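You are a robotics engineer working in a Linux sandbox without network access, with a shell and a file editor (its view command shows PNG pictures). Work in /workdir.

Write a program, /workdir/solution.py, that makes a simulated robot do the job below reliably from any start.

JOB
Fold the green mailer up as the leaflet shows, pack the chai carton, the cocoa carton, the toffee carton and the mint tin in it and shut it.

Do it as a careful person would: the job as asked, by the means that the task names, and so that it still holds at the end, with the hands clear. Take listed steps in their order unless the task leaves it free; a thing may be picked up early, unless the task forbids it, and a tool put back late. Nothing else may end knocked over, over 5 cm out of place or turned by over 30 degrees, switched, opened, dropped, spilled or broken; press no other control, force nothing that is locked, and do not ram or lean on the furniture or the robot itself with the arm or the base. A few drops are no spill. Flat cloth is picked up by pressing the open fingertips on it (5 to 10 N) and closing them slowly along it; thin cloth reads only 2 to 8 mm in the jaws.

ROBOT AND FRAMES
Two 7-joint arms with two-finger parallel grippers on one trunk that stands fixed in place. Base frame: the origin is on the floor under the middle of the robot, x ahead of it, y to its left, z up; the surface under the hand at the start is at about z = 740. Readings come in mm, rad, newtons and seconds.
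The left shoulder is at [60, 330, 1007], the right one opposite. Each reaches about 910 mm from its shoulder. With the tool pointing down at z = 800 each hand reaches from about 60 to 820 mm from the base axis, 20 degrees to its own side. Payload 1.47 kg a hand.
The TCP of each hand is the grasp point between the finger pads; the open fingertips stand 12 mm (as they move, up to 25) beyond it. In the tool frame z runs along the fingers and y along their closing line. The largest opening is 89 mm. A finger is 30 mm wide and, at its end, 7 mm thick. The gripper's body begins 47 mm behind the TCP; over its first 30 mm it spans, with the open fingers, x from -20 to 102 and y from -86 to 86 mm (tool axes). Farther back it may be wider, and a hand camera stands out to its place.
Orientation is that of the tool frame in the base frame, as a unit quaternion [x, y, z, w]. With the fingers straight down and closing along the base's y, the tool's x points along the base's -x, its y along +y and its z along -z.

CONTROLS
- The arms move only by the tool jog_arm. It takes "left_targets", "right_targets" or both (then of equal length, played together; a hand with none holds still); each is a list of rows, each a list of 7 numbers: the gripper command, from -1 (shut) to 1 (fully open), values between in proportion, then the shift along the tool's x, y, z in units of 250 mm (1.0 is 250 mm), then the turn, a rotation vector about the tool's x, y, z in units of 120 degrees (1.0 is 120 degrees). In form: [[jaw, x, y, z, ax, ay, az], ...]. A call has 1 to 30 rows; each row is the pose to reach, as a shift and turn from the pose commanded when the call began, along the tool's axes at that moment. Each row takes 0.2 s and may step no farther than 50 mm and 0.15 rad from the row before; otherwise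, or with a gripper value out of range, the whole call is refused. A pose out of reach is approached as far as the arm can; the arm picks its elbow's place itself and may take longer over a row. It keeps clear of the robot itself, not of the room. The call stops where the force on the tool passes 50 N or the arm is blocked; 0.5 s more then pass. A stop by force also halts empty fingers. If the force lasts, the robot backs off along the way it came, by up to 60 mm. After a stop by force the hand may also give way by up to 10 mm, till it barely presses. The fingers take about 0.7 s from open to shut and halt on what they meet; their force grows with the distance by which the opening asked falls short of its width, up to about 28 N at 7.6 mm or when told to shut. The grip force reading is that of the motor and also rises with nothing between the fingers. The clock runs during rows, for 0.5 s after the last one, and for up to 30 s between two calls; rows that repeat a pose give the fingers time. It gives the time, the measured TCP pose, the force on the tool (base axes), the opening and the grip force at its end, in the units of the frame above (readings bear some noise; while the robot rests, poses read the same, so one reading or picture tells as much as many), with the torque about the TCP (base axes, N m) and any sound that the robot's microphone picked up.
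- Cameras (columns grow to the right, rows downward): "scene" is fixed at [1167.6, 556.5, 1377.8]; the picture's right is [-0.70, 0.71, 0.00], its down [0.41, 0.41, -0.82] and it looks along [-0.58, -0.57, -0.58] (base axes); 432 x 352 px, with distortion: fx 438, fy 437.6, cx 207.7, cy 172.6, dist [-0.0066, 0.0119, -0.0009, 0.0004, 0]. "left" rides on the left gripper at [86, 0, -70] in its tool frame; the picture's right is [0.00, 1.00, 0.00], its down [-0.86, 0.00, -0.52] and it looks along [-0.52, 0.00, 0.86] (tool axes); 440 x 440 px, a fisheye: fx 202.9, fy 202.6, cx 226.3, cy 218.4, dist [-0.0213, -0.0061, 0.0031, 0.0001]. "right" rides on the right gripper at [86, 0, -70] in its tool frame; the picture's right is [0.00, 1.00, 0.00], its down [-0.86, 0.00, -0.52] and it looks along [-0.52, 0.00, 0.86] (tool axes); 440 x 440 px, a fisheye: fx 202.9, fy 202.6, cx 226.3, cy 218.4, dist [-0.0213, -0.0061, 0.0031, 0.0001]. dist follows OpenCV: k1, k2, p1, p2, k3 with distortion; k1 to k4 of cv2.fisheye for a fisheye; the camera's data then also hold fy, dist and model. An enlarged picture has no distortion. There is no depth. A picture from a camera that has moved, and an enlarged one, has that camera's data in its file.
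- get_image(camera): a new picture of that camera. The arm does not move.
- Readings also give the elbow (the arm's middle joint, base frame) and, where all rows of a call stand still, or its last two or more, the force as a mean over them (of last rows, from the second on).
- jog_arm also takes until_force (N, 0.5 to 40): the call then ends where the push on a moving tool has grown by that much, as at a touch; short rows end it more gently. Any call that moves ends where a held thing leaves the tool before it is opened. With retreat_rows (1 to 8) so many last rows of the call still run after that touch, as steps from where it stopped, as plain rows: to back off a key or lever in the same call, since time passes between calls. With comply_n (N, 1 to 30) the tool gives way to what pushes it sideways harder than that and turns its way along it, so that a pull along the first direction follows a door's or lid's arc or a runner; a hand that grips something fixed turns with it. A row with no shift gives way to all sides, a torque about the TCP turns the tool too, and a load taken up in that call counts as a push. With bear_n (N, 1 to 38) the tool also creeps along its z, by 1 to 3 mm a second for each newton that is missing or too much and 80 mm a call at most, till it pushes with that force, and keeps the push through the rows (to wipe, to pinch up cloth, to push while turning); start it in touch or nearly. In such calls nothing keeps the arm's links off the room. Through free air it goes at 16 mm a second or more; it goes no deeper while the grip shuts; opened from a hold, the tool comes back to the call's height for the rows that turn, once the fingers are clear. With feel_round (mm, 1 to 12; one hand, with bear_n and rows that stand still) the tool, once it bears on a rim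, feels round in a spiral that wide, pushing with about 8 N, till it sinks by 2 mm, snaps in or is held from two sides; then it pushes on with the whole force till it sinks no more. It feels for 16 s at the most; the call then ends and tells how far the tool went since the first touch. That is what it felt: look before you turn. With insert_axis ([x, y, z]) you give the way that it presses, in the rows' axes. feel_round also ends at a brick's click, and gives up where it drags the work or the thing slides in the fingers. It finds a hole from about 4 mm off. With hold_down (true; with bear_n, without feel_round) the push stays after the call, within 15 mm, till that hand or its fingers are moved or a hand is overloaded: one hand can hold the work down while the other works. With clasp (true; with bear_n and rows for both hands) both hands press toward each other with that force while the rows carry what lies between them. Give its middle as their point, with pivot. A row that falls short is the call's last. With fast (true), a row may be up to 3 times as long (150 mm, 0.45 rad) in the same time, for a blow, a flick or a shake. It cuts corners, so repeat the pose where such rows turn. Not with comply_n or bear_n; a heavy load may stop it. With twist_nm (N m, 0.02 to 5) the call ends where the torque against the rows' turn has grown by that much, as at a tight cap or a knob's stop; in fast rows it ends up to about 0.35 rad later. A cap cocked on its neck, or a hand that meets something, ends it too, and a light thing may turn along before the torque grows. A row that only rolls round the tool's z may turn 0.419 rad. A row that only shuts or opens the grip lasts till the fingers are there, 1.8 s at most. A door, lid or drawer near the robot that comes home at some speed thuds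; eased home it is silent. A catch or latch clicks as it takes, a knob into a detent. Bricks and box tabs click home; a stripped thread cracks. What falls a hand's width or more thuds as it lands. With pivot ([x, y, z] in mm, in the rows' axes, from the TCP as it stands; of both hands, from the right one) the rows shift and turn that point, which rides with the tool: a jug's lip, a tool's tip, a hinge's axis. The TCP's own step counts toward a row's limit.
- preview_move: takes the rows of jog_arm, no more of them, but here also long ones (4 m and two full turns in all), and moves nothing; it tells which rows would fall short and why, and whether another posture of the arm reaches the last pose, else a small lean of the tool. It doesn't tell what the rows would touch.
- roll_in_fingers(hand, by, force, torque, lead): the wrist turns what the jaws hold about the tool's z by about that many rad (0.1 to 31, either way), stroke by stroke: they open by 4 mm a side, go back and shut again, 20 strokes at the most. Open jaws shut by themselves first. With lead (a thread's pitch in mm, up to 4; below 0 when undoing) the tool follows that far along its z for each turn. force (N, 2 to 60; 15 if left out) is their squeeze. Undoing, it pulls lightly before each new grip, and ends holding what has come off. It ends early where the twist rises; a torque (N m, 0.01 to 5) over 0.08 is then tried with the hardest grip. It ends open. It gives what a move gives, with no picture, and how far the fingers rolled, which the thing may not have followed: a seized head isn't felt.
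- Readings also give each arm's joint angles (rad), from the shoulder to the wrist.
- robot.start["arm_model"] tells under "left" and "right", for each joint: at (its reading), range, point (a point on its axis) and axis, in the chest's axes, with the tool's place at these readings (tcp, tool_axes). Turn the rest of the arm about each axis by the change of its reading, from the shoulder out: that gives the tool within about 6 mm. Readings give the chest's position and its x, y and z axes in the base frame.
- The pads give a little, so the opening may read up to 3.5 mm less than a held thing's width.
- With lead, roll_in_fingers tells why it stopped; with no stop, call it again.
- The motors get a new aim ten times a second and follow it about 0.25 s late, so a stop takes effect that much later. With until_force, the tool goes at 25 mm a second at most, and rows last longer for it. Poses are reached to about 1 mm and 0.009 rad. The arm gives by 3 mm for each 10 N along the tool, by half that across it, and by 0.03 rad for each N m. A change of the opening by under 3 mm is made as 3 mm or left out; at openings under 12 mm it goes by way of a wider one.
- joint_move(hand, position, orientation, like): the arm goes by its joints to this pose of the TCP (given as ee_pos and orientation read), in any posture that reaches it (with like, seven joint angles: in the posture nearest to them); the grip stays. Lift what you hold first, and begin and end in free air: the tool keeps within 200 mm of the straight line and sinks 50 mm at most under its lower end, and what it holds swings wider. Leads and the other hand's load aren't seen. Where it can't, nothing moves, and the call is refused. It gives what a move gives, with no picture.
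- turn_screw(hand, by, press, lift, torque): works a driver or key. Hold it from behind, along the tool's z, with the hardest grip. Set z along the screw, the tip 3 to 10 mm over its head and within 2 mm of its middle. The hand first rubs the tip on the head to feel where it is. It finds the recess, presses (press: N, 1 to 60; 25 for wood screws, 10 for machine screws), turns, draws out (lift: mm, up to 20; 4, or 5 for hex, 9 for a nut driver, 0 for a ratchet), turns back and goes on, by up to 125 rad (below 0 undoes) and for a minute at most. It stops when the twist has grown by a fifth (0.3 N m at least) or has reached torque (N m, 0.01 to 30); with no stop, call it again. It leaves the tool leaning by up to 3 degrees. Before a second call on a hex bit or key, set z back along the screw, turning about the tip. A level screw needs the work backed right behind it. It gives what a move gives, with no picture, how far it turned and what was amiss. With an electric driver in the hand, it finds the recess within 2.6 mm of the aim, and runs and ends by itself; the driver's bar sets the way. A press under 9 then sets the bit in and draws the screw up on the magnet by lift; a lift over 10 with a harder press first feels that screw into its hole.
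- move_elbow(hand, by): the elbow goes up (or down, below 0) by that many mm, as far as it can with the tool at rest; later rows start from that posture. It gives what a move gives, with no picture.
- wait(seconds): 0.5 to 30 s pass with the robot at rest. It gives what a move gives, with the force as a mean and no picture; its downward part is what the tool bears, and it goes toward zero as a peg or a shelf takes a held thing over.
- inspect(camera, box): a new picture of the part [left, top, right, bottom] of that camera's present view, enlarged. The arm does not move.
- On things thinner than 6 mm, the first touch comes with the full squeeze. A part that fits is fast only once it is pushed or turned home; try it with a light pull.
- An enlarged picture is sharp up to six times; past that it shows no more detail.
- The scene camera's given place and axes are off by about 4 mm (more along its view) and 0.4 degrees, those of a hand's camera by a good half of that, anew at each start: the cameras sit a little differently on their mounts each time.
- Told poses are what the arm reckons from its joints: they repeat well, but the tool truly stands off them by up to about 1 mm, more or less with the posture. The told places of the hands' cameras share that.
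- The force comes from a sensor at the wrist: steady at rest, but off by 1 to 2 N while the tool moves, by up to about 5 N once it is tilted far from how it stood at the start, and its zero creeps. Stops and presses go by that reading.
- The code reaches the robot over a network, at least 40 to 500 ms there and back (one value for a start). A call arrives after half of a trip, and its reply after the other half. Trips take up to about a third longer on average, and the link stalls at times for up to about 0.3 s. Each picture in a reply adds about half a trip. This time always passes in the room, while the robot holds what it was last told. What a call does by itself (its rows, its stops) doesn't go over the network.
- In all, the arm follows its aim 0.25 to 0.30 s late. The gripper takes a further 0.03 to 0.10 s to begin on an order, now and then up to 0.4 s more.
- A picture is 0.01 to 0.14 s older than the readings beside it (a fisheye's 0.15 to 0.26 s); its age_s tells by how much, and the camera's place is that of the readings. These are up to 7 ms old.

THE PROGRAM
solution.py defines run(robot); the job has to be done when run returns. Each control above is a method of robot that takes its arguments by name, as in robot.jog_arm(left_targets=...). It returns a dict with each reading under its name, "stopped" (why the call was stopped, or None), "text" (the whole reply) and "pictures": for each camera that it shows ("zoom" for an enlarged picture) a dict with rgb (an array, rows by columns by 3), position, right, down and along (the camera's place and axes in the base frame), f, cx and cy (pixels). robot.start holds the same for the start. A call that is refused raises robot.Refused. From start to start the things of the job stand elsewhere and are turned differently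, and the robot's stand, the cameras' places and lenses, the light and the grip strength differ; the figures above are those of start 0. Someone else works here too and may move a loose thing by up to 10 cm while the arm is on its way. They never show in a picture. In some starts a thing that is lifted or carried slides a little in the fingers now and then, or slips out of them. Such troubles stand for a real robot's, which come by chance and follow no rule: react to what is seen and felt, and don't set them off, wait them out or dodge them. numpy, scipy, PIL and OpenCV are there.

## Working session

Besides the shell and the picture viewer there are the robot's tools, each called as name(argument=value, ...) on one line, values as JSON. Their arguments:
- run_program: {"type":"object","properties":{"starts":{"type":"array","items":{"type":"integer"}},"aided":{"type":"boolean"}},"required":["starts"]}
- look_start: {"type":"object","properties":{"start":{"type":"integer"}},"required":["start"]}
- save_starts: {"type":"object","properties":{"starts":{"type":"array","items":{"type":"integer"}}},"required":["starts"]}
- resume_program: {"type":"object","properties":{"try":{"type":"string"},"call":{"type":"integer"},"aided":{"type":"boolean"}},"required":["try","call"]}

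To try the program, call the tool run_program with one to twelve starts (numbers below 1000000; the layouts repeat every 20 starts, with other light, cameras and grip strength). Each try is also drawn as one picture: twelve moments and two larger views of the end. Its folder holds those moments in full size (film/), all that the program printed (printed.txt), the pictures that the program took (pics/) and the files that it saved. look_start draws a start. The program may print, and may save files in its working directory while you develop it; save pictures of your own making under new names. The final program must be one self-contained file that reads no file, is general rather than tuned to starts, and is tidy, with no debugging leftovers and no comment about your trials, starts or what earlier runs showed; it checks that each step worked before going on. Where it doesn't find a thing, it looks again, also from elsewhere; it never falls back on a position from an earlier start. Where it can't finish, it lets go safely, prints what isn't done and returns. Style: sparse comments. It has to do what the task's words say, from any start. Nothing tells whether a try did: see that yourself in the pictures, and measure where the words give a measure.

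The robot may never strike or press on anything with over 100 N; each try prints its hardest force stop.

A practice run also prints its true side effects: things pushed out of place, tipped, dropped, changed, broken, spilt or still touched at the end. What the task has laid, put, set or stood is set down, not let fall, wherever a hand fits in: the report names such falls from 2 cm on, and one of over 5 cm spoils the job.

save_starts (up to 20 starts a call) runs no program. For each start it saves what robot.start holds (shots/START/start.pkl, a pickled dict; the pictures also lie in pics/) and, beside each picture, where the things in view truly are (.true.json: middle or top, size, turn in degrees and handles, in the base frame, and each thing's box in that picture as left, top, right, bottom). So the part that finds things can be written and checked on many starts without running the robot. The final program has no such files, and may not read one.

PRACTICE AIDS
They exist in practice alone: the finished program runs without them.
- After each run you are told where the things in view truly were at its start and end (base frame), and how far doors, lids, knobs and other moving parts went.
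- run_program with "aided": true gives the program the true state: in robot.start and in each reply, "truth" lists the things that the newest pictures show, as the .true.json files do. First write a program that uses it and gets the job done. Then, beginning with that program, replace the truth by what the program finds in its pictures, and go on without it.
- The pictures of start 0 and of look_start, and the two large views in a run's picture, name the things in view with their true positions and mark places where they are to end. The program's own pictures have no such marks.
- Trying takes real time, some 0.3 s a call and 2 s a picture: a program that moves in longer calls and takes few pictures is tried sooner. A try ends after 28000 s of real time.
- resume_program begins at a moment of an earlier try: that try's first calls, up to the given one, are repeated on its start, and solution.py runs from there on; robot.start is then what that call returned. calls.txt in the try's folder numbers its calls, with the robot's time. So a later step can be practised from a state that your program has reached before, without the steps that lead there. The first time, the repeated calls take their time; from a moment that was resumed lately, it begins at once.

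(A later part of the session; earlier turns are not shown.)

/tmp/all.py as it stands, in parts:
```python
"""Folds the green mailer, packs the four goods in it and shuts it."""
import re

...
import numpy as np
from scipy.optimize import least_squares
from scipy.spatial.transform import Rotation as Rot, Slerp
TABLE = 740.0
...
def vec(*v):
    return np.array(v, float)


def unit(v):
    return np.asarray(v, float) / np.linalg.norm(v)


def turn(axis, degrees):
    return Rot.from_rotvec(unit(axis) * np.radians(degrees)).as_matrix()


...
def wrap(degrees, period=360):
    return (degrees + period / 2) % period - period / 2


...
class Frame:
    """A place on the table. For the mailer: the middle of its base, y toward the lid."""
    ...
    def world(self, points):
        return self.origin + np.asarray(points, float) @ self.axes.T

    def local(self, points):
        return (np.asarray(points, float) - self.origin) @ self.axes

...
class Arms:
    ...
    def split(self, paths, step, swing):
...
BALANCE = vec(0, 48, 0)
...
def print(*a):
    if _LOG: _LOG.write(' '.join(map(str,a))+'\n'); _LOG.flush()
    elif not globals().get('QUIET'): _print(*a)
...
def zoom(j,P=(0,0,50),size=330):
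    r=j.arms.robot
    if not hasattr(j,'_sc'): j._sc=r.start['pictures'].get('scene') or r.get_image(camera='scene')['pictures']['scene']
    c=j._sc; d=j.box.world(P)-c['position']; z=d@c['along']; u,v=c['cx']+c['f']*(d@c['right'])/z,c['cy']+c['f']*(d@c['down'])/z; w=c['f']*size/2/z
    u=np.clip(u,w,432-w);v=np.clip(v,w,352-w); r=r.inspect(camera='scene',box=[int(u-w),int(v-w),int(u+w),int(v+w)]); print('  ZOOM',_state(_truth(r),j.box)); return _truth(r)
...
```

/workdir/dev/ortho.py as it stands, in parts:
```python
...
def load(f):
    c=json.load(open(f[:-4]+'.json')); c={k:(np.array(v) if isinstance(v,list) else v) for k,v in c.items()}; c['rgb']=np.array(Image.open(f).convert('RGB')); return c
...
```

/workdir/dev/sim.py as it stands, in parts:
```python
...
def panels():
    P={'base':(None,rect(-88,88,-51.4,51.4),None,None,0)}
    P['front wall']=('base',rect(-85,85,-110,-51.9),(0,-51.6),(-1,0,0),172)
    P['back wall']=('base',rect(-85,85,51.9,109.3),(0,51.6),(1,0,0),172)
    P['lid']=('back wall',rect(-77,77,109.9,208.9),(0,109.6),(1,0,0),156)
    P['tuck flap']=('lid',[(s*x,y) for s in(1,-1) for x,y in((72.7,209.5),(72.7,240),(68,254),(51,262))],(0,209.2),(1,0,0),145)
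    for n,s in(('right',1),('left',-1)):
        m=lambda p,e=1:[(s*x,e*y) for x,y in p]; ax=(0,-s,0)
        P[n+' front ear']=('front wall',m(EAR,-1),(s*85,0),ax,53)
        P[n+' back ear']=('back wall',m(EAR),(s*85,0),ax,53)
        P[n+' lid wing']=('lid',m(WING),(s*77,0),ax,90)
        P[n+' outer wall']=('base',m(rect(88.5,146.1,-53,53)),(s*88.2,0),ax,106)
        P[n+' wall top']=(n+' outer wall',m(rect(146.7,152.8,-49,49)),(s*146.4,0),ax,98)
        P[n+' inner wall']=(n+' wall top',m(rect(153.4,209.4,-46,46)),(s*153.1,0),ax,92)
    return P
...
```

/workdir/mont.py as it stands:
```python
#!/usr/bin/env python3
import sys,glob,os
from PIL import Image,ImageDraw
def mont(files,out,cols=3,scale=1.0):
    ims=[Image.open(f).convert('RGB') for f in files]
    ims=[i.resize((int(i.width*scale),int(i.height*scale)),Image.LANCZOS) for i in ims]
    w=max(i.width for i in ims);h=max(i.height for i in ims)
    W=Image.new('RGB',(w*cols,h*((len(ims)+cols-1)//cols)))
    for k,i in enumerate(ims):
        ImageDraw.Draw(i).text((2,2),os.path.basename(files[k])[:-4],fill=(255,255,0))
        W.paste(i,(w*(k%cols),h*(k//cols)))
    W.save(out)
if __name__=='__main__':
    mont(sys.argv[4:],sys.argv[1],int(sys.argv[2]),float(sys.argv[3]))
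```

View /workdir/pics/m.png

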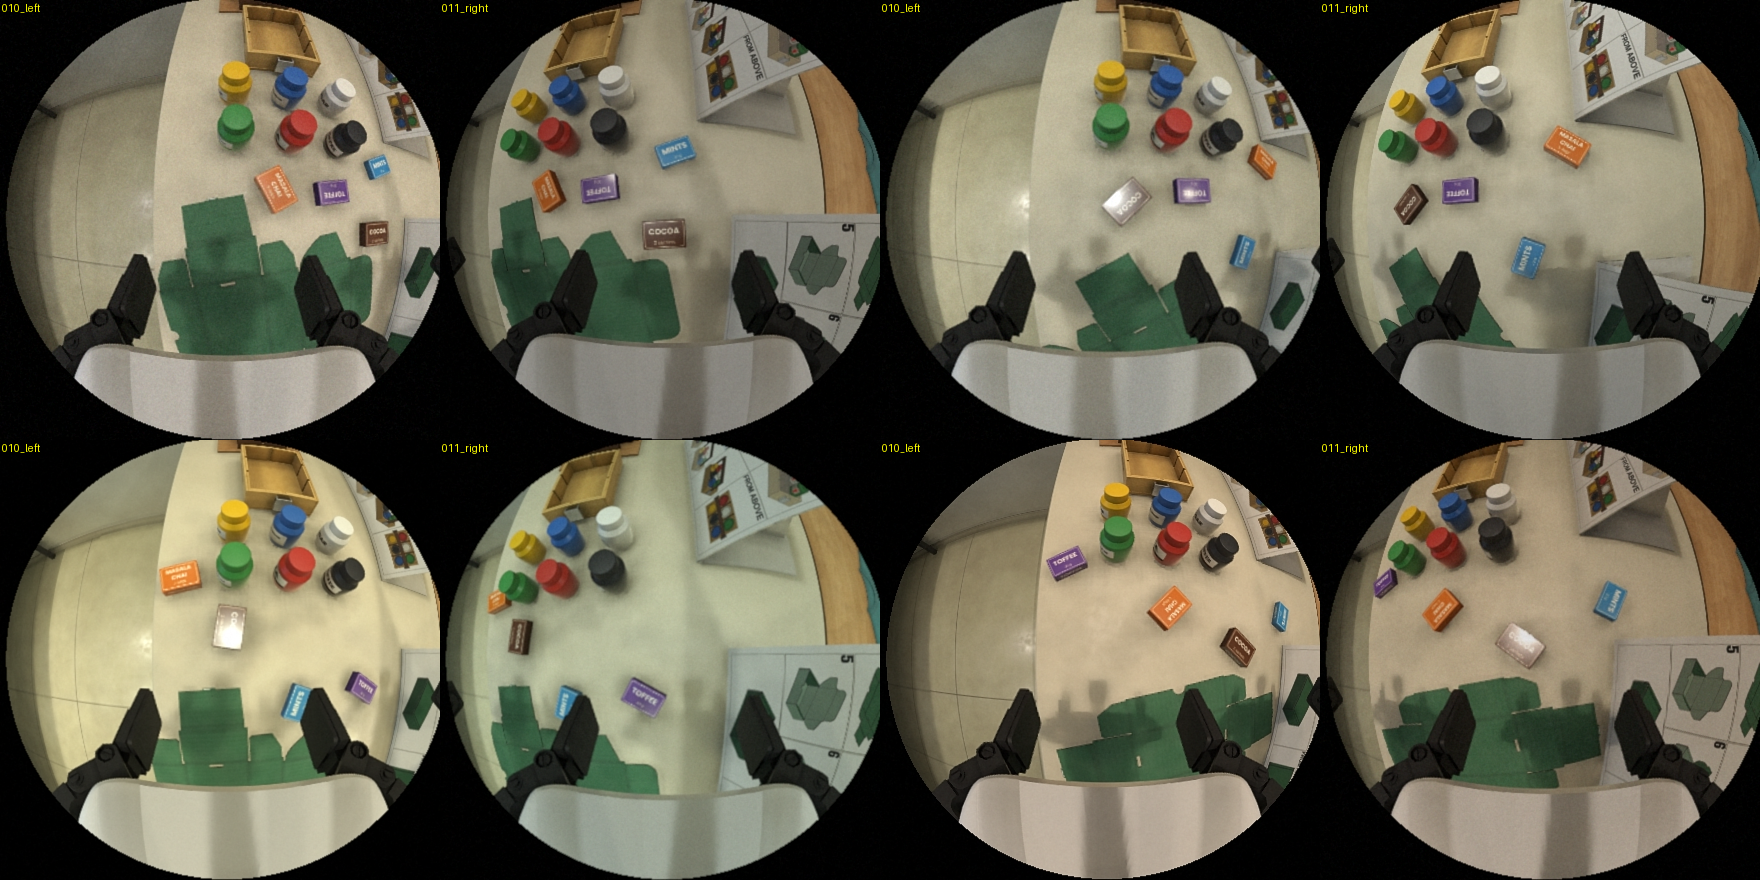

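```bash
cd /workdir; cat > src/b_eyes.py <<'E'


def rectangle(x0, x1, y0, y1):
    return [(x0, y0), (x1, y0), (x1, y1), (x0, y1)]


def mirrored(half):
    return half + [(-x, y) for x, y in half[::-1]]


def cut_blank():
    """The mailer's panels as {(name, side): (parent, point on the crease, its axis, outline)}, lying flat."""
    base, front, back, lid = ('base', 0), ('front', 0), ('back', 0), ('lid', 0)
    ear = [(85, 108), (107.8, 106.7), (132.8, 92.3), (132.8, 59.3), (128.5, 55), (85, 55)]
    wing = [(77, 112.5), (86, 114.3), (104.5, 125.7), (116, 138.3), (126.2, 154.3), (126.2, 186), (77, 203)]
    panels = {base: (None, 0 * X, X, rectangle(-88.2, 88.2, -51.6, 51.6)),
              front: (base, -51.6 * Y, -X, mirrored([(86, -51.6), (86, -110), (11, -110), (5, -100)])),
              back: (base, 51.6 * Y, X, rectangle(-86, 86, 51.6, 109.6)),
              lid: (back, 109.6 * Y, X, rectangle(-77, 77, 109.6, 209.2)),
              ('tuck', 0): (lid, 209.2 * Y, X, mirrored([(72.7, 209.2), (72.7, 240), (68, 254), (51, 262)]))}
    for side in (1, -1):
        for name, parent, crease, outline in (
                ('front ear', front, 85, [(x, -y) for x, y in ear]), ('back ear', back, 85, ear), ('wing', lid, 77, wing),
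                ('outer', base, 88.2, rectangle(88.2, 146.4, -53, 53)),
                ('top', ('outer', side), 146.4, rectangle(146.4, 153.1, -49, 49)),
                ('inner', ('top', side), 153.1, rectangle(153.1, 210, -46, 46))):
            panels[name, side] = parent, side * crease * X, -side * Y, [(side * x, y) for x, y in outline]
    return panels


PANELS = cut_blank()
# Length, width and height, and the range of hues.
GOODS = {'chai carton': ((58, 40, 22), (12, 32)), 'cocoa carton': ((60, 40, 20), (4, 30)),
         'toffee carton': ((55, 36, 20), (250, 295)), 'mint tin': ((54, 36, 18), (186, 212))}
GREEN = (105, 172)


def mailer_faces(angles):
    """The mailer with these creases bent, as faces: (corners, half of the thickness along the normal)."""
    placed, faces = {None: (np.eye(3), 0 * X)}, []
    for name, (parent, crease, axis, outline) in PANELS.items():
        (axes, origin), bend = placed[parent], turn(axis, angles.get(name, 0))
        axes, origin = placed[name] = axes @ bend, origin + axes @ (crease - bend @ crease)
        faces.append((np.array(outline) @ axes[:, :2].T + origin + 1.5 * Z, 1.5 * axes[:, 2]))
    return faces


def block_faces(size):
    foot = np.column_stack([np.array(rectangle(-.5, .5, -.5, .5)) * size[:2], np.zeros(4)])
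    top = foot + size[2] * Z
    return [(face, 0 * Z) for face in (top, *(np.array([foot[i - 1], foot[i], top[i], top[i - 1]]) for i in range(4)))]


def grid(*axes):
    return np.stack(np.meshgrid(*axes, indexing='ij'), -1).astype(float)


def ramp(values, low, high):
    return np.clip((values - low) / (high - low), 0, 1).astype(np.float32)


def sample(image, pixels):
    return map_coordinates(image, [pixels[..., 1], pixels[..., 0]], order=1, cval=np.nan)


class View:
    """A picture. mount is what is known of its camera's error: a shift and a small turn."""

    def __init__(self, camera, data, mount):
        self.camera, self.data, self.mount = camera, data, mount
        self.place = vec(*data['position'])
        self.axes = np.array([data['right'], data['down'], data['along']], float)
        self.rgb = cv2.GaussianBlur(np.asarray(data['rgb'], np.float32), (0, 0), .6)
        self.hue, self.saturation, self.value = cv2.split(cv2.cvtColor(self.rgb, cv2.COLOR_RGB2HSV))
        self.green = self.tinted(GREEN)

    def project(self, points):
        ray = (points - self.place) @ self.axes.T - self.mount[:3]
        x, y, z = np.moveaxis(ray @ Rot.from_rotvec(self.mount[3:]).as_matrix(), -1, 0)
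        k = self.data.get('dist', [0] * 5)
        if self.data.get('model') == 'fisheye':
            r = np.hypot(x, y) + 1e-9
            angle = np.arctan2(r, z)
            scale = angle * np.polyval([*k[::-1], 1], np.minimum(angle, 1.4) ** 2) / r
            x, y = x * scale, y * scale
        else:
            x, y = x / z, y / z
            r2 = x * x + y * y
            scale = np.polyval([k[4], k[1], k[0], 1], r2) + 2 * k[2] * y + 2 * k[3] * x
            x, y = x * scale + k[3] * r2, y * scale + k[2] * r2
        return np.stack([self.data['cx'] + self.data['f'] * x, self.data['cy'] + self.data.get('fy', self.data['f']) * y], -1)

    def tinted(self, hues):
        off = np.abs(wrap(self.hue - np.mean(hues))) - np.ptp(hues) / 2
        return ramp(off, 6, 0) * ramp(self.saturation, .15, .35) * ramp(self.value * self.saturation, 6, 14)

    def colours(self, points):
        pixels = self.project(points)
        return np.stack([sample(self.rgb[..., i], pixels) for i in range(3)], -1)

    @cached_property
    def foreign(self):
        """How unlike the table's each pixel's colour is, whatever its shade."""
        def tint(rgb):
            return np.diff(np.log(rgb + 12), axis=-1)

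        seen = self.colours(grid(np.arange(400, 950, 10), np.arange(-280, 200, 10), [TABLE]).reshape(-1, 3))
        seen = seen[(seen.min(1) > .55 * seen.max(1)) & (seen[:, 1] > 60)]
        table = np.median(tint(seen[seen[:, 0] >= np.median(seen[:, 0])]), 0)
        return ramp(np.linalg.norm(tint(self.rgb) - table, axis=-1), .07, .2)

    def outline(self, faces, frame, step):
        """Points on a thing's silhouette, in its frame, and for each the picture's step for 1 mm outward."""
        eye = frame.local(self.place)
        mask, points, along = np.zeros(np.multiply(self.hue.shape, 2), np.uint8), [], []
        for corners, half in faces:
            corners = corners + half * np.sign(half @ (eye - corners[0]))
            rim = []
            for a, b in zip(corners, np.roll(corners, -1, 0)):
                count = int(np.linalg.norm(b - a) / step) + 1
                edge = [a + (i + .5) / count * (b - a) for i in range(count)]
                rim += [a, *edge]
                points += edge
                along += [unit(b - a)] * count
            cv2.fillPoly(mask, [np.int32(np.round(32 * self.project(frame.world(rim))))], 1, shift=4)
        points, mask = np.array(points), np.float32(mask)
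        pixels = self.project(frame.world(points))
        across = (self.project(frame.world(points + along)) - pixels)[:, ::-1] * [1, -1]
        across *= (self.data['f'] / np.linalg.norm(points - eye, axis=1) / np.linalg.norm(across, axis=1))[:, None]
        way = np.nan_to_num(sample(mask, 2 * (pixels - 6 * across)) - sample(mask, 2 * (pixels + 6 * across)))
        beside = sample(mask, 2 * (pixels + 3 * way[:, None] * across))
        keep = (np.abs(way) > .9) & (beside < .5)
        return points[keep], (way[:, None] * across)[keep]


def contrast(views, image, faces, frame, shifts=0 * X, gap=4):
    """How well a thing's silhouette shows in the views if it lies at this place, 1 at best."""
    total, count = 0, 1
    for view in views:
        points, out = view.outline(faces, frame, 3 * gap)
        pixels = view.project(frame.world(points) + np.reshape(shifts, (-1, 1, 3)))
        total += np.nansum(sample(image(view), pixels - gap * out) - sample(image(view), pixels + gap * out), 1)
        count += len(points)
    return total / count


def search(views, image, faces, frames, reach, step):
    """The best place within reach of one of these."""
    steps = np.arange(-(reach // step), reach // step + 1) * step
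    shifts = grid(steps, steps, [0]).reshape(-1, 3)
    scores = np.array([contrast(views, image, faces, frame, shifts, step) for frame in frames])
    i, k = np.unravel_index(scores.argmax(), scores.shape)
    return Frame(*(frames[i].origin + shifts[k])[:2], frames[i].yaw)


def refine(views, image, faces, frame, reaches=(8, 5, 3), calibrate=False):
    """Fit a thing's place, and the cameras' mounts if asked, to the edges near its silhouette."""
    mounts = {view.camera: view.mount for view in views if calibrate}
    slack = np.ravel([vec(3, 3, 5, .005, .005, .005) * (1 if camera == 'scene' else .5) for camera in mounts])

    def misfit(values):
        for mount, part in zip(mounts.values(), (values[3:] * slack).reshape(-1, 6)):
            mount[:] = part
        return np.concatenate([values[3:], (values[:3] - first) / 50] + [
            np.sum((view.project(Frame(*values[:3]).world(points)) - seen) * out, 1) / np.linalg.norm(out, axis=1)
            for view, points, out, seen in edges])

    first = vec(*frame.origin[:2], frame.yaw)
    values = np.r_[first, np.ravel(list(mounts.values())) / slack]
    for reach in reaches:
        edges = []
        for view in views:
            points, out = view.outline(faces, frame, 6)
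            line = view.project(frame.world(points)) + np.linspace(-reach, reach, 41)[:, None, None] * out
            pixel = out / np.linalg.norm(out, axis=1, keepdims=True)
            drop = np.nan_to_num(np.mean([sample(image(view), line - k * pixel) - sample(image(view), line + k * pixel)
                                          for k in (.5, 1.5, 2.5)], 0))
            best = drop.argmax(0)
            good = (drop.max(0) > .4) & (best % 40 > 0)
            edges.append((view, points[good], out[good], line[best, np.arange(len(best))][good]))
        values = least_squares(misfit, values, loss='cauchy', f_scale=.8).x
        misfit(values)
        frame = Frame(*values[:3])
    return frame


def green(view):
    return view.green


def foreign(view):
    return view.foreign


def find_blank(views):
    spots = grid(np.arange(200, 900, 5), np.arange(-400, 500, 5), [TABLE + 3])[:, :, 0]
    seen = np.nan_to_num([sample(view.green, view.project(spots)) for view in views]).sum(0) > 1.3
    _, labels, stats, _ = cv2.connectedComponentsWithStats(cv2.dilate(np.uint8(seen), np.ones((5, 5), np.uint8)))
    if len(stats) < 2:
        return None
    middle = spots[labels == 1 + stats[1:, 4].argmax()].mean(0)
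    faces, frames = mailer_faces({}), [Frame(*(middle - turn(Z, yaw) @ BALANCE)[:2], yaw) for yaw in range(0, 360, 6)]
    frame = search(views, green, faces, frames, 60, 12)
    return refine(views, green, faces, frame, (18, 12, 8))


def find_table_edge(views, beyond):
    """The y of the table's left edge: a step in colour that all the views put on the same line."""
    xs, ys = np.arange(380, 950, 3), np.arange(beyond - 10, beyond + 400, 1)
    scores = []
    for slope in np.linspace(-.04, .04, 9):
        spots = grid(xs, ys, [TABLE])[:, :, 0]
        spots[..., 1] += slope * (spots[..., 0] - 520)
        score = 0
        for view in views:
            shade = uniform_filter(np.log(np.nan_to_num(view.colours(spots)) + 12), (7, 5, 1))
            step = np.linalg.norm(shade[:, 6:] - shade[:, :-6], axis=-1)
            score = score + np.sqrt(np.minimum(step, .15)).mean(0)
        scores.append(score[10:-10] - np.minimum(score[20:], score[:-20]))
    return ys[13 + np.max(scores, 0).argmax()]


def find_good(views, name):
    size, hues = GOODS[name]
    faces, images = block_faces(size), {}
    for view in views:
        bright = ramp(view.value * view.saturation, 45, 75)
        images[view] = view.tinted(hues) * view.foreign * {'chai carton': bright, 'cocoa carton': 1 - bright}.get(name, 1)
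    spots = grid(np.arange(300, 1020, 4), np.arange(-450, 400, 4), [TABLE + size[2] / 2])[:, :, 0]
    votes = uniform_filter(np.nan_to_num([sample(images[view], view.project(spots)) for view in views]).sum(0), 9)
    found = []
    for _ in range(3):
        spot = spots.reshape(-1, 3)[votes.argmax()]
        votes[np.linalg.norm(spots - spot, axis=-1) < 45] = 0
        frame = search(views, images.get, faces, [Frame(*spot[:2], yaw) for yaw in range(0, 180, 12)], 12, 4)
        frame = refine(views, foreign, faces, frame, (6, 4, 3))
        found.append((contrast(views, images.get, faces, frame)[0] * max(0, contrast(views, foreign, faces, frame)[0]), frame))
    return sorted(found, key=lambda f: -f[0])


def find_obstacles(views):
    """Points above the goods' height behind which no view shows bare table."""
    spots = grid(np.arange(560, 1020, 6), np.arange(-480, 360, 6), TABLE + vec(36, 56, 76, 100, 130, 160))
    seen = np.array([sample(cv2.blur(view.foreign, (3, 3)), view.project(spots)) for view in views])
    return spots[binary_opening(~(seen < .4).any(0), np.ones((3, 3, 1)))]
E
sed -i 's/^import re$/import re\nfrom functools import cached_property/; s/^from scipy.optimize/from scipy.ndimage import binary_opening, map_coordinates, uniform_filter\nfrom scipy.optimize/' src/a_core.py
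cat > dev/vis.py <<'E'
import sys,glob,json,time; sys.path.insert(0,'/workdir/dev')
from ortho import load
from PIL import Image
open('/tmp/all.py','w').write(''.join(open(f).read() for f in sorted(glob.glob('/workdir/src/*.py')))); exec(compile(open('/tmp/all.py').read(),'/tmp/all.py','exec'))
ES=[228,230,125,228,220,230,235,122,127,132,232,125,225,230,226,135,282,272,220,240]
def truth(n):
    o={}
    for f in glob.glob(f'/workdir/shots/{n%20}/pics/*.true.json'):
        d=json.load(open(f)); d=d if isinstance(d,list) else d.get('things',d)
        for t in d: o[t['name']]=t
    return o
def views(files,M=None):
    M=M or {c:np.zeros(6) for c in ('scene','left','right')}
    return [View(f.split('_')[-1][:-4],load(f),M[f.split('_')[-1][:-4]]) for f in files]
def err(f,t,p=360): return '%.1f,%.1f,%.1f'%(*(f.origin-t['centre'])[:2],wrap(f.yaw-t['yaw'],p))
def draw(v,faces,frame,im=None,k=1,col=(255,0,0)):
    im=cv2.resize(np.uint8(v.data['rgb']),None,fx=k,fy=k,interpolation=cv2.INTER_CUBIC) if im is None else im
    for p in v.project(frame.world(v.outline(faces,frame,6)[0])): cv2.circle(im,tuple(np.int32(np.round((p+.5)*k-.5))),0,col,-1)
    return im
def sheet(ims,cols):
    h=max(i.shape[0] for i in ims);w=max(i.shape[1] for i in ims); ims=[np.pad(i,((0,h-i.shape[0]),(0,w-i.shape[1]),(0,0))) for i in ims]; ims+=[ims[0]*0]*(-len(ims)%cols)
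    Image.fromarray(np.vstack([np.hstack(ims[i:i+cols]) for i in range(0,len(ims),cols)])).save('/workdir/pics/m.png')
E
cat > /tmp/v.py <<'E'
exec(open('/workdir/dev/vis.py').read())
F=mailer_faces({})
for n in range(20):
    t0=time.time(); V=views(sorted(glob.glob(f'shots/{n}/pics/*.png'))); T=truth(n)
    f=find_blank(V); g=refine(V,green,F,f,(8,5,3),True)
    print(n,err(f,T['green mailer']),'|',err(g,T['green mailer']),[round(float(contrast([v],green,F,g)[0]),2) for v in V],'E',round(find_table_edge(V,g.world(BALANCE)[1])-ES[n]),round(time.time()-t0,1))
E
python3 /tmp/v.py
```

```text
0 2.7,-1.3,-0.1 | -0.6,-3.1,-0.0 [0.82, 0.91, 0.97] E 1 1.7
1 -1.1,-4.5,-0.9 | -1.0,-3.0,-0.3 [0.84, 0.82, 0.84] E 1 1.8
2 2.7,-1.2,0.5 | -3.6,-2.8,0.0 [0.86, 0.89, 0.86] E 5 1.8
3 0.5,0.2,0.0 | 3.2,0.1,-0.0 [0.87, 0.75, 0.87] E 7 1.6
4 1.3,-8.6,-0.6 | 2.5,-7.5,0.6 [0.76, 0.77, 0.74] E 7 1.9
5 1.6,-0.7,-0.1 | 1.2,2.1,-0.3 [0.89, 0.79, 0.76] E 5 1.7
6 -3.0,2.6,-0.2 | -4.3,0.3,-0.2 [0.81, 0.75, 0.77] E 0 2.3
7 -7.2,-5.8,0.1 | -1.4,-16.9,-0.5 [0.87, 0.87, 0.9] E -5 2.6
8 -4.8,-1.6,0.0 | -2.3,0.5,0.4 [0.88, 0.85, 0.93] E 6 2.5
9 -0.5,0.6,0.0 | -2.1,-1.1,-0.0 [0.86, 0.89, 0.78] E -4 2.6
10 -0.1,1.3,0.1 | -0.1,-4.5,-0.4 [0.86, 0.69, 0.8] E 231 2.5
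11 1.4,-2.3,-0.1 | -1.9,3.6,-0.2 [0.93, 0.85, 0.71] E 8 2.5
12 -5.0,-4.5,-0.6 | -2.6,-0.6,-0.5 [0.81, 0.85, 0.91] E 110 2.3
13 0.5,-2.7,0.4 | -0.8,3.4,0.4 [0.78, 0.79, 0.83] E 3 2.3
14 -5.2,-4.0,0.0 | 1.5,-2.8,0.1 [0.73, 0.76, 0.88] E 3 2.6
15 1.1,2.0,0.7 | -2.2,3.3,-0.0 [0.71, 0.69, 0.8] E 11 2.5
16 2.8,-1.2,-0.6 | -1.3,1.9,-0.1 [0.78, 0.79, 0.81] E 5 2.6
17 2.0,-11.6,-0.6 | -2.9,-0.7,-0.2 [0.36, 0.81, 0.82] E 14 2.7
18 -11.4,-7.2,0.5 | -5.5,-6.2,-0.0 [0.78, 0.75, 0.91] E 11 2.5
19 1.9,-2.0,0.1 | -1.1,-1.0,0.3 [0.94, 0.79, 0.2] E -8 2.7
```

```bash
cd /workdir && cat > /tmp/v.py <<'E'
exec(open('/workdir/dev/vis.py').read())
F=mailer_faces({}); ims=[]
np.set_printoptions(precision=1,suppress=True)
for n in (20,27,31,36):
    t0=time.time(); fs=sorted(glob.glob(f'runs/024_start{n}/pics/*.png')); V=views([f for f in fs if int(f.split('/')[-1][:3])<=12]); T=truth(n)
    f=find_blank(V[:3]); g=refine(V,green,F,f,(16,12,8,5,3),True)
    print(n,err(f,T['green mailer']),'|',err(g,T['green mailer']),[round(float(contrast([v],green,F,g)[0]),2) for v in V],'E',round(find_table_edge(V[-3:-2]+V[-1:],g.world(BALANCE)[1])-ES[n%20]),round(time.time()-t0,1))
    print('   ',[v.mount*[1,1,1,57,57,57] for v in V[:3]]); print('   ',[err(refine([v],green,F,g),T['green mailer']) for v in V])
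    if n==27: ims=[draw(v,F,g,k=2) for v in (V[2],V[6])]
sheet(ims,2)
E
python3 /tmp/v.py; cat shots/7/pics/000_left.json | tr -d ' \n'
```

```text
20 0.3,-3.1,-0.1 | 0.0,0.0,-0.2 [0.58, 0.72, 0.74, 0.74, 0.69, 0.92, 0.8, 0.82, 0.44, 0.46, 0.69] E 4 3.8
    [array([ 1.5, -1.4, -4.2, -0.3, -0. , -0.4]), array([ 1.5,  0.9, -9.3, -0.3,  0.1,  0.1]), array([ -7. ,   0.9, -23.3,   0.2,   0.3,  -0.1])]
    ['3.5,-1.0,-0.2', '1.4,1.4,-0.3', '0.1,-0.1,-0.2', '0.1,-0.1,-0.2', '0.4,-0.7,-0.3', '-0.0,0.6,-0.2', '-0.0,-0.7,-0.1', '0.7,0.6,-0.4', '-2.6,-0.8,-0.1', '-3.8,1.6,-0.2', '-0.1,0.2,-0.2']
27 0.7,0.4,-0.2 | 0.4,0.8,-0.5 [0.71, 0.8, 0.79, 0.78, 0.85, 0.85, 0.91, 0.86, 0.15, 0.11, 0.56] E 12 3.8
    [array([ 1.4,  1.2, -3.4, -0.3, -0.2, -0. ]), array([-0.7,  1.4, -7.4, -0.2, -0.1,  0.5]), array([-2.4, 12. , -8.7,  0.6,  0.1, -0. ])]
    ['3.3,-0.9,-0.3', '1.7,1.6,-0.5', '0.5,0.8,-0.4', '0.3,0.9,-0.5', '1.0,-0.2,-0.4', '0.7,1.7,-0.6', '0.2,-0.1,-0.2', '0.3,1.3,-0.7', '-3.5,-0.0,0.1', '-5.3,7.8,-0.4', '0.4,0.7,-0.5']
31 1.3,-0.5,0.2 | 0.6,-1.0,0.3 [0.74, 0.88, 0.95, 0.94, 0.84, 0.95, 0.96, 0.88, 0.14, 0.36, 0.94] E 236 3.6
    [array([-2.9,  2.9, -5.3, -0.3,  0.2, -0.3]), array([-1.1, -0.4, -4.2,  0.1,  0.1, -0.1]), array([  3.9,  -1.6, -14.5,   0.1,  -0.3,   0.1])]
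    ['4.0,-3.2,0.0', '0.2,-0.4,0.3', '0.6,-1.0,0.2', '0.5,-1.0,0.3', '0.9,-1.5,0.4', '1.0,-0.8,0.2', '0.1,-1.6,0.4', '1.0,-0.4,0.1', '-6.4,-1.8,0.2', '-2.5,-0.1,0.1', '0.5,-1.0,0.3']
36 -8.4,-5.6,-0.4 | 1.9,0.7,0.1 [0.51, 0.65, 0.71, 0.71, 0.62, 0.72, 0.79, 0.8, 0.17, 0.16, 0.53] E 2 4.2
    [array([-4.5,  1.7, -8.8, -0.1,  0.3, -0. ]), array([ 1.4,  2.3, -6.5, -0.3,  0.2, -0. ]), array([ -0.2,   9.2, -32.6,  -0.3,  -0. ,  -0.1])]
    ['3.6,-5.5,0.5', '3.7,3.6,-0.1', '2.1,0.8,0.1', '2.0,0.9,0.1', '2.5,-4.2,0.1', '2.0,2.0,0.3', '1.9,0.0,0.2', '1.5,1.3,0.1', '-3.5,0.1,0.1', '-4.7,0.2,0.2', '1.7,0.7,0.2']
{"position":[366.8,94.3,1108.6],"right":[-0.0009,1.0,0.0008],"down":[0.8562,0.0004,0.5167],"along":[0.5167,0.0011,-0.8562],"f":202.9,"cx":226.3,"cy":218.4,"fy":202.6,"dist":[-0.0213,-0.0061,0.0031,0.0001],"model":"fisheye","age_s":0.225}
```

View /workdir/pics/m.png

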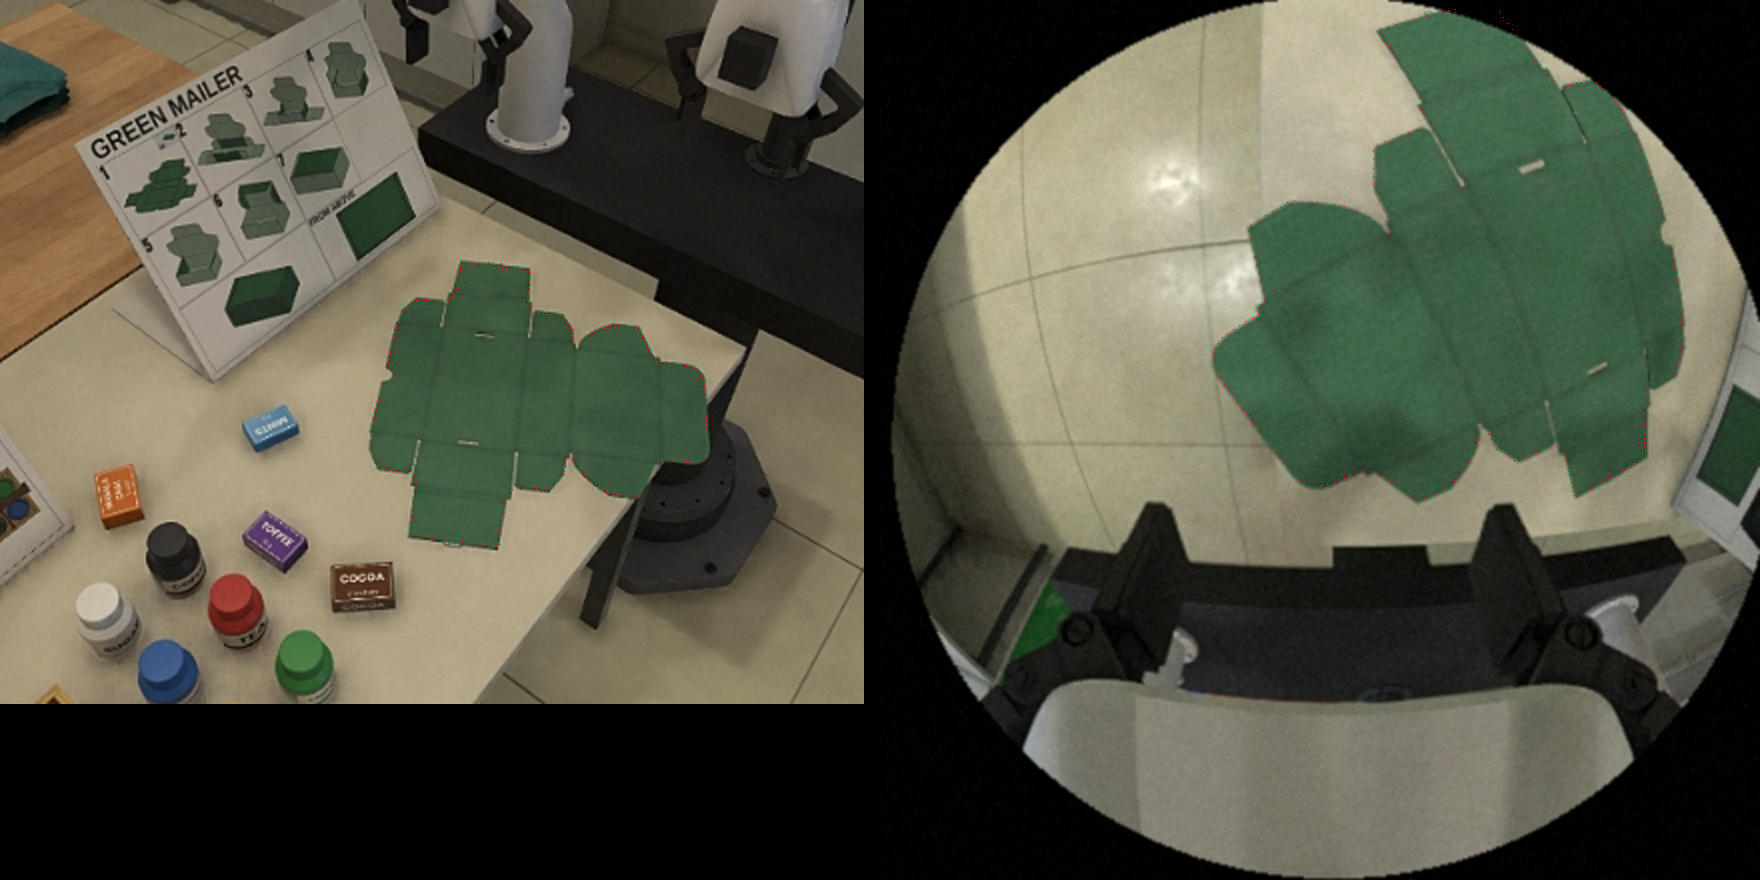

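```bash
cd /workdir && ls -la . src dev runs | head -120 && cat mk.sh lg.sh && cat src/a_core.py
```

```text
.:
total 88
drwxr-xr-x  9 agent agent  4096 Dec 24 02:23 .
drwxr-xr-x 22 root  root   4096 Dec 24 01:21 ..
drwxr-xr-x  2 agent agent  4096 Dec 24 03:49 __pycache__
drwxr-xr-x  2 agent agent  4096 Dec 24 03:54 dev
-rw-r--r--  1 agent agent   854 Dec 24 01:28 geo.py
-rwxr-xr-x  1 agent agent   179 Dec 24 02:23 lg.sh
-rwxr-xr-x  1 agent agent   175 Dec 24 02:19 mk.sh
-rw-r--r--  1 agent agent   649 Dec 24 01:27 mont.py
drwxr-xr-x  2 agent agent  4096 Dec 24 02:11 pics
drwxr-xr-x 33 agent agent  4096 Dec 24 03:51 runs
drwxr-xr-x 22 agent agent  4096 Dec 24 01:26 shots
-rw-r--r--  1 agent agent 20929 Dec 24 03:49 solution.py
drwxr-xr-x  2 agent agent  4096 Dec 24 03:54 src
drwxr-xr-x  3 agent agent  4096 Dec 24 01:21 start0
-rw-r--r--  1 agent agent   561 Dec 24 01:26 summ.py

dev:
total 108
drwxr-xr-x 2 agent agent  4096 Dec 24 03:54 .
drwxr-xr-x 9 agent agent  4096 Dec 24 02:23 ..
-rw-r--r-- 1 agent agent  3112 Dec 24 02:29 dbg.py
-rw-r--r-- 1 agent agent   982 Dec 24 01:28 e1.py
-rw-r--r-- 1 agent agent   274 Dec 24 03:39 e10.py
-rw-r--r-- 1 agent agent  1126 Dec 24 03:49 e11.py
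-rw-r--r-- 1 agent agent  1353 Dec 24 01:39 e2.py
-rw-r--r-- 1 agent agent  1012 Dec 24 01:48 e3.py
-rw-r--r-- 1 agent agent  3019 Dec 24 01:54 e4.py
-rw-r--r-- 1 agent agent   533 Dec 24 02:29 e5.py
-rw-r--r-- 1 agent agent  1027 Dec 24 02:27 e6.py
-rw-r--r-- 1 agent agent   500 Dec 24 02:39 e7.py
-rw-r--r-- 1 agent agent  1735 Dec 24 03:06 e8.py
-rw-r--r-- 1 agent agent  1003 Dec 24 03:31 e9.py
-rw-r--r-- 1 agent agent  6964 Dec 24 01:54 lib0.py
-rw-r--r-- 1 agent agent   603 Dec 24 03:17 loc.py
-rw-r--r-- 1 agent agent   749 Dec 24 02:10 m1.py
-rw-r--r-- 1 agent agent  6725 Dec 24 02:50 old_fold_v1.py
-rw-r--r-- 1 agent agent  2549 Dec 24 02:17 old_push_walls.py
-rw-r--r-- 1 agent agent  1646 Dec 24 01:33 ortho.py
-rw-r--r-- 1 agent agent 15723 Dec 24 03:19 sim.py
-rw-r--r-- 1 agent agent  1463 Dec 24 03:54 vis.py

runs:
total 132
drwxr-xr-x 33 agent agent 4096 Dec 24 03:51 .
drwxr-xr-x  9 agent agent 4096 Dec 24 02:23 ..
drwxr-xr-x  4 agent agent 4096 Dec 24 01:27 002_start0
drwxr-xr-x  4 agent agent 4096 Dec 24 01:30 003_start0
drwxr-xr-x  4 agent agent 4096 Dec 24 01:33 004_start0
drwxr-xr-x  4 agent agent 4096 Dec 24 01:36 005_start0
drwxr-xr-x  4 agent agent 4096 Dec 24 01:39 006_start0
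drwxr-xr-x  4 agent agent 4096 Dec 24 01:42 007_start0
drwxr-xr-x  4 agent agent 4096 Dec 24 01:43 008_start13
drwxr-xr-x  4 agent agent 4096 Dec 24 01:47 009_start13
drwxr-xr-x  4 agent agent 4096 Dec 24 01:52 010_start13
drwxr-xr-x  4 agent agent 4096 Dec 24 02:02 011_start13
drwxr-xr-x  4 agent agent 4096 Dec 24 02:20 012_start2
drwxr-xr-x  4 agent agent 4096 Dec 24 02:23 013_start2
drwxr-xr-x  4 agent agent 4096 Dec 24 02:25 014_start2
drwxr-xr-x  4 agent agent 4096 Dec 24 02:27 015_start2
drwxr-xr-x  4 agent agent 4096 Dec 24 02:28 016_start2
drwxr-xr-x  4 agent agent 4096 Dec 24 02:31 017_start4
drwxr-xr-x  4 agent agent 4096 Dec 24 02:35 017_start7
drwxr-xr-x  4 agent agent 4096 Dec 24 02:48 018_start7
drwxr-xr-x  4 agent agent 4096 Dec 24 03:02 019_start4
drwxr-xr-x  4 agent agent 4096 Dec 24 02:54 019_start7
drwxr-xr-x  4 agent agent 4096 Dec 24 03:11 020_start10
drwxr-xr-x  4 agent agent 4096 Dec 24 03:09 020_start16
drwxr-xr-x  4 agent agent 4096 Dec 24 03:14 020_start6
drwxr-xr-x  4 agent agent 4096 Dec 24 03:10 020_start7
drwxr-xr-x  4 agent agent 4096 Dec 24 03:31 021_start6
drwxr-xr-x  4 agent agent 4096 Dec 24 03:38 022_start6
drwxr-xr-x  4 agent agent 4096 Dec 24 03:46 023_start6
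drwxr-xr-x  4 agent agent 4096 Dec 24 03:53 024_start20
drwxr-xr-x  4 agent agent 4096 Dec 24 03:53 024_start27
drwxr-xr-x  4 agent agent 4096 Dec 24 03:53 024_start31
drwxr-xr-x  4 agent agent 4096 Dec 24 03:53 024_start36

src:
total 44
drwxr-xr-x 2 agent agent  4096 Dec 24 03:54 .
drwxr-xr-x 9 agent agent  4096 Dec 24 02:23 ..
-rw-r--r-- 1 agent agent  6018 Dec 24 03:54 a_core.py
-rw-r--r-- 1 agent agent 12305 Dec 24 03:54 b_eyes.py
-rw-r--r-- 1 agent agent  7823 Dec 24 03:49 d_fold.py
-rw-r--r-- 1 agent agent  2962 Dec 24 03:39 f_lid.py
#!/bin/bash
# mk.sh experiment.py : sources + debug hooks + experiment -> solution.py
cd /workdir; cat src/*.py dev/dbg.py $1 > solution.py; python3 -m py_compile solution.py
#!/bin/bash
# last run: log + montage of its zooms
cd /workdir; d=$(ls -d runs/* | tail -1); echo $d; cat $d/log.txt; python3 mont.py pics/m.png ${1:-4} ${2:-1} $d/pics/*zoom.png
"""Folds the green mailer, packs the four goods in it and shuts it."""
import re
from functools import cached_property

import cv2
import numpy as np
from scipy.ndimage import binary_opening, map_coordinates, uniform_filter
from scipy.optimize import least_squares
from scipy.spatial.transform import Rotation as Rot, Slerp

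TABLE = 740.0
HANDS = ('left', 'right')
X, Y, Z = np.eye(3)


class Failed(Exception):
    pass


def vec(*v):
    return np.array(v, float)


def unit(v):
    return np.asarray(v, float) / np.linalg.norm(v)


def turn(axis, degrees):
    return Rot.from_rotvec(unit(axis) * np.radians(degrees)).as_matrix()


def cs(degrees):
    return np.cos(np.radians(degrees)), np.sin(np.radians(degrees))


def wrap(degrees, period=360):
    return (degrees + period / 2) % period - period / 2


def span(a, b, step=8):
    """Values after a up to b."""
    return np.linspace(a, b, max(1, int(np.ceil(abs(b - a) / step))) + 1)[1:]


def tool(wrist, camera):
    """Tool axes from the directions in which the wrist and the camera lie."""
    z = -unit(wrist)
    x = unit(camera - z * np.dot(camera, z))
    return np.column_stack([x, np.cross(z, x), z])


def blend(at, keys):
    """The orientation at a value between {value: orientation} keys."""
    knots = sorted(keys)
    return Slerp(knots, Rot.from_matrix([keys[k] for k in knots]))(np.clip(at, knots[0], knots[-1])).as_matrix()


def finger_length(opening):
    """How far the fingertips stand beyond the TCP."""
    return np.sqrt(55 ** 2 - (opening / 2 - 9.035) ** 2) - 29.95


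class Frame:
    """A place on the table. For the mailer: the middle of its base, y toward the lid."""

    def __init__(self, x, y, yaw):
        self.origin, self.yaw, self.axes = vec(x, y, TABLE), yaw, turn(Z, yaw)

    def world(self, points):
        return self.origin + np.asarray(points, float) @ self.axes.T

    def local(self, points):
        return (np.asarray(points, float) - self.origin) @ self.axes

    def toward(self, other, part):
        part = np.clip(part, 0, 1)
        return Frame(*(self.origin + part * (other.origin - self.origin))[:2], self.yaw + part * wrap(other.yaw - self.yaw))

    def tip(self, point, axes, opening=0):
        """The hand's pose that puts the middle of its fingertips at a point of this frame."""
        axes = self.axes @ axes
        return self.world(point) - axes[:, 2] * finger_length(opening), axes, opening


class Arms:
    """Moves the hands through absolute poses (TCP, axes, opening)."""

    def __init__(self, robot):
        self.robot, self.last = robot, robot.start
        self.aim = {h: (*self.pose(h), self.opening(h) if self.opening(h) > 4 else 0) for h in HANDS}
        self.heard = ''

    def pose(self, hand):
        return vec(*self.last[hand + '_ee_pos']), Rot.from_quat(self.last[hand + '_orientation']).as_matrix()

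    def opening(self, hand):
        return self.last[hand + '_opening']

    def force(self, hand):
        return vec(*self.last[hand + '_ft_force'])

    def torque(self, hand):
        return vec(*self.last[hand + '_moment'])

    def note(self, reply):
        self.last = reply
        self.heard += reply['text']

    def wait(self, seconds):
        self.note(self.robot.wait(seconds=seconds))

    def rows(self, hand, poses):
        p0, r0, _ = self.aim[hand]
        return [[float(v) for v in (np.clip(o / 44.5 - 1, -1, 1), *(p - p0) @ r0 / 250,
                                    *Rot.from_matrix(r0.T @ r).as_rotvec() / np.radians(120))] for p, r, o in poses]

    def split(self, paths, step, swing):
        now, out = dict(self.aim), {h: [] for h in paths}
        for i in range(max(map(len, paths.values()))):
            goal = {h: path[min(i, len(path) - 1)] for h, path in paths.items()}
            spin = {h: Rot.from_matrix(now[h][1].T @ goal[h][1]).as_rotvec() for h in paths}
            count = int(max(max(np.linalg.norm(goal[h][0] - now[h][0]) / step, np.linalg.norm(spin[h]) / swing,
                                abs(goal[h][2] - now[h][2]) / 20) for h in paths)) + 1
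            for h in paths:
                (p0, r0, o0), (p1, _, o1) = now[h], goal[h]
                out[h] += [(p0 + u * (p1 - p0), r0 @ Rot.from_rotvec(u * spin[h]).as_matrix(), o0 + u * (o1 - o0))
                           for u in np.arange(1, count + 1) / count]
            now = goal
        return out

    def go(self, paths, step=45, swing=0.14, settle=0):
        poses = {h: p + p[-1:] * settle for h, p in self.split(paths, step, swing).items()}
        while any(poses.values()):
            part = {h: p[:30] for h, p in poses.items()}
            self.note(self.robot.jog_arm(**{h + '_targets': self.rows(h, p) for h, p in part.items()}))
            stop = self.last['stopped'] or ''
            row = re.search(r'row (\d+)', stop)
            done = int(row.group(1)) if row else 30
            self.aim.update({h: p[:done][-1] for h, p in part.items()})
            short = [h for h in part if h + ' hand out of reach' in self.last['text']]
            for h in HANDS if stop else short:
                self.aim[h] = (*self.pose(h), self.aim[h][2])
            if short or stop and 'left the tool' not in stop:
                raise Failed(stop or 'a pose was out of reach')
            poses = {h: p[done - bool(stop):] for h, p in poses.items()}
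            if stop:
                poses = self.split(poses, step, swing)

    def shifted(self, hand, by, opening=None):
        p, r, o = self.aim[hand]
        return p + by, r, o if opening is None else opening

    def press(self, hand, newtons):
        """From just over a surface, go down till the hand bears on it with this force."""
        zero = self.force(hand)[2]
        for _ in range(7):
            missing = newtons - (self.force(hand)[2] - zero)
            if missing < 0.25 * newtons:
                return
            self.go({hand: [self.shifted(hand, -Z * np.clip(missing / 3.6, 1, 5))]}, step=2.5)
        raise Failed('nothing was felt under the fingers')
```

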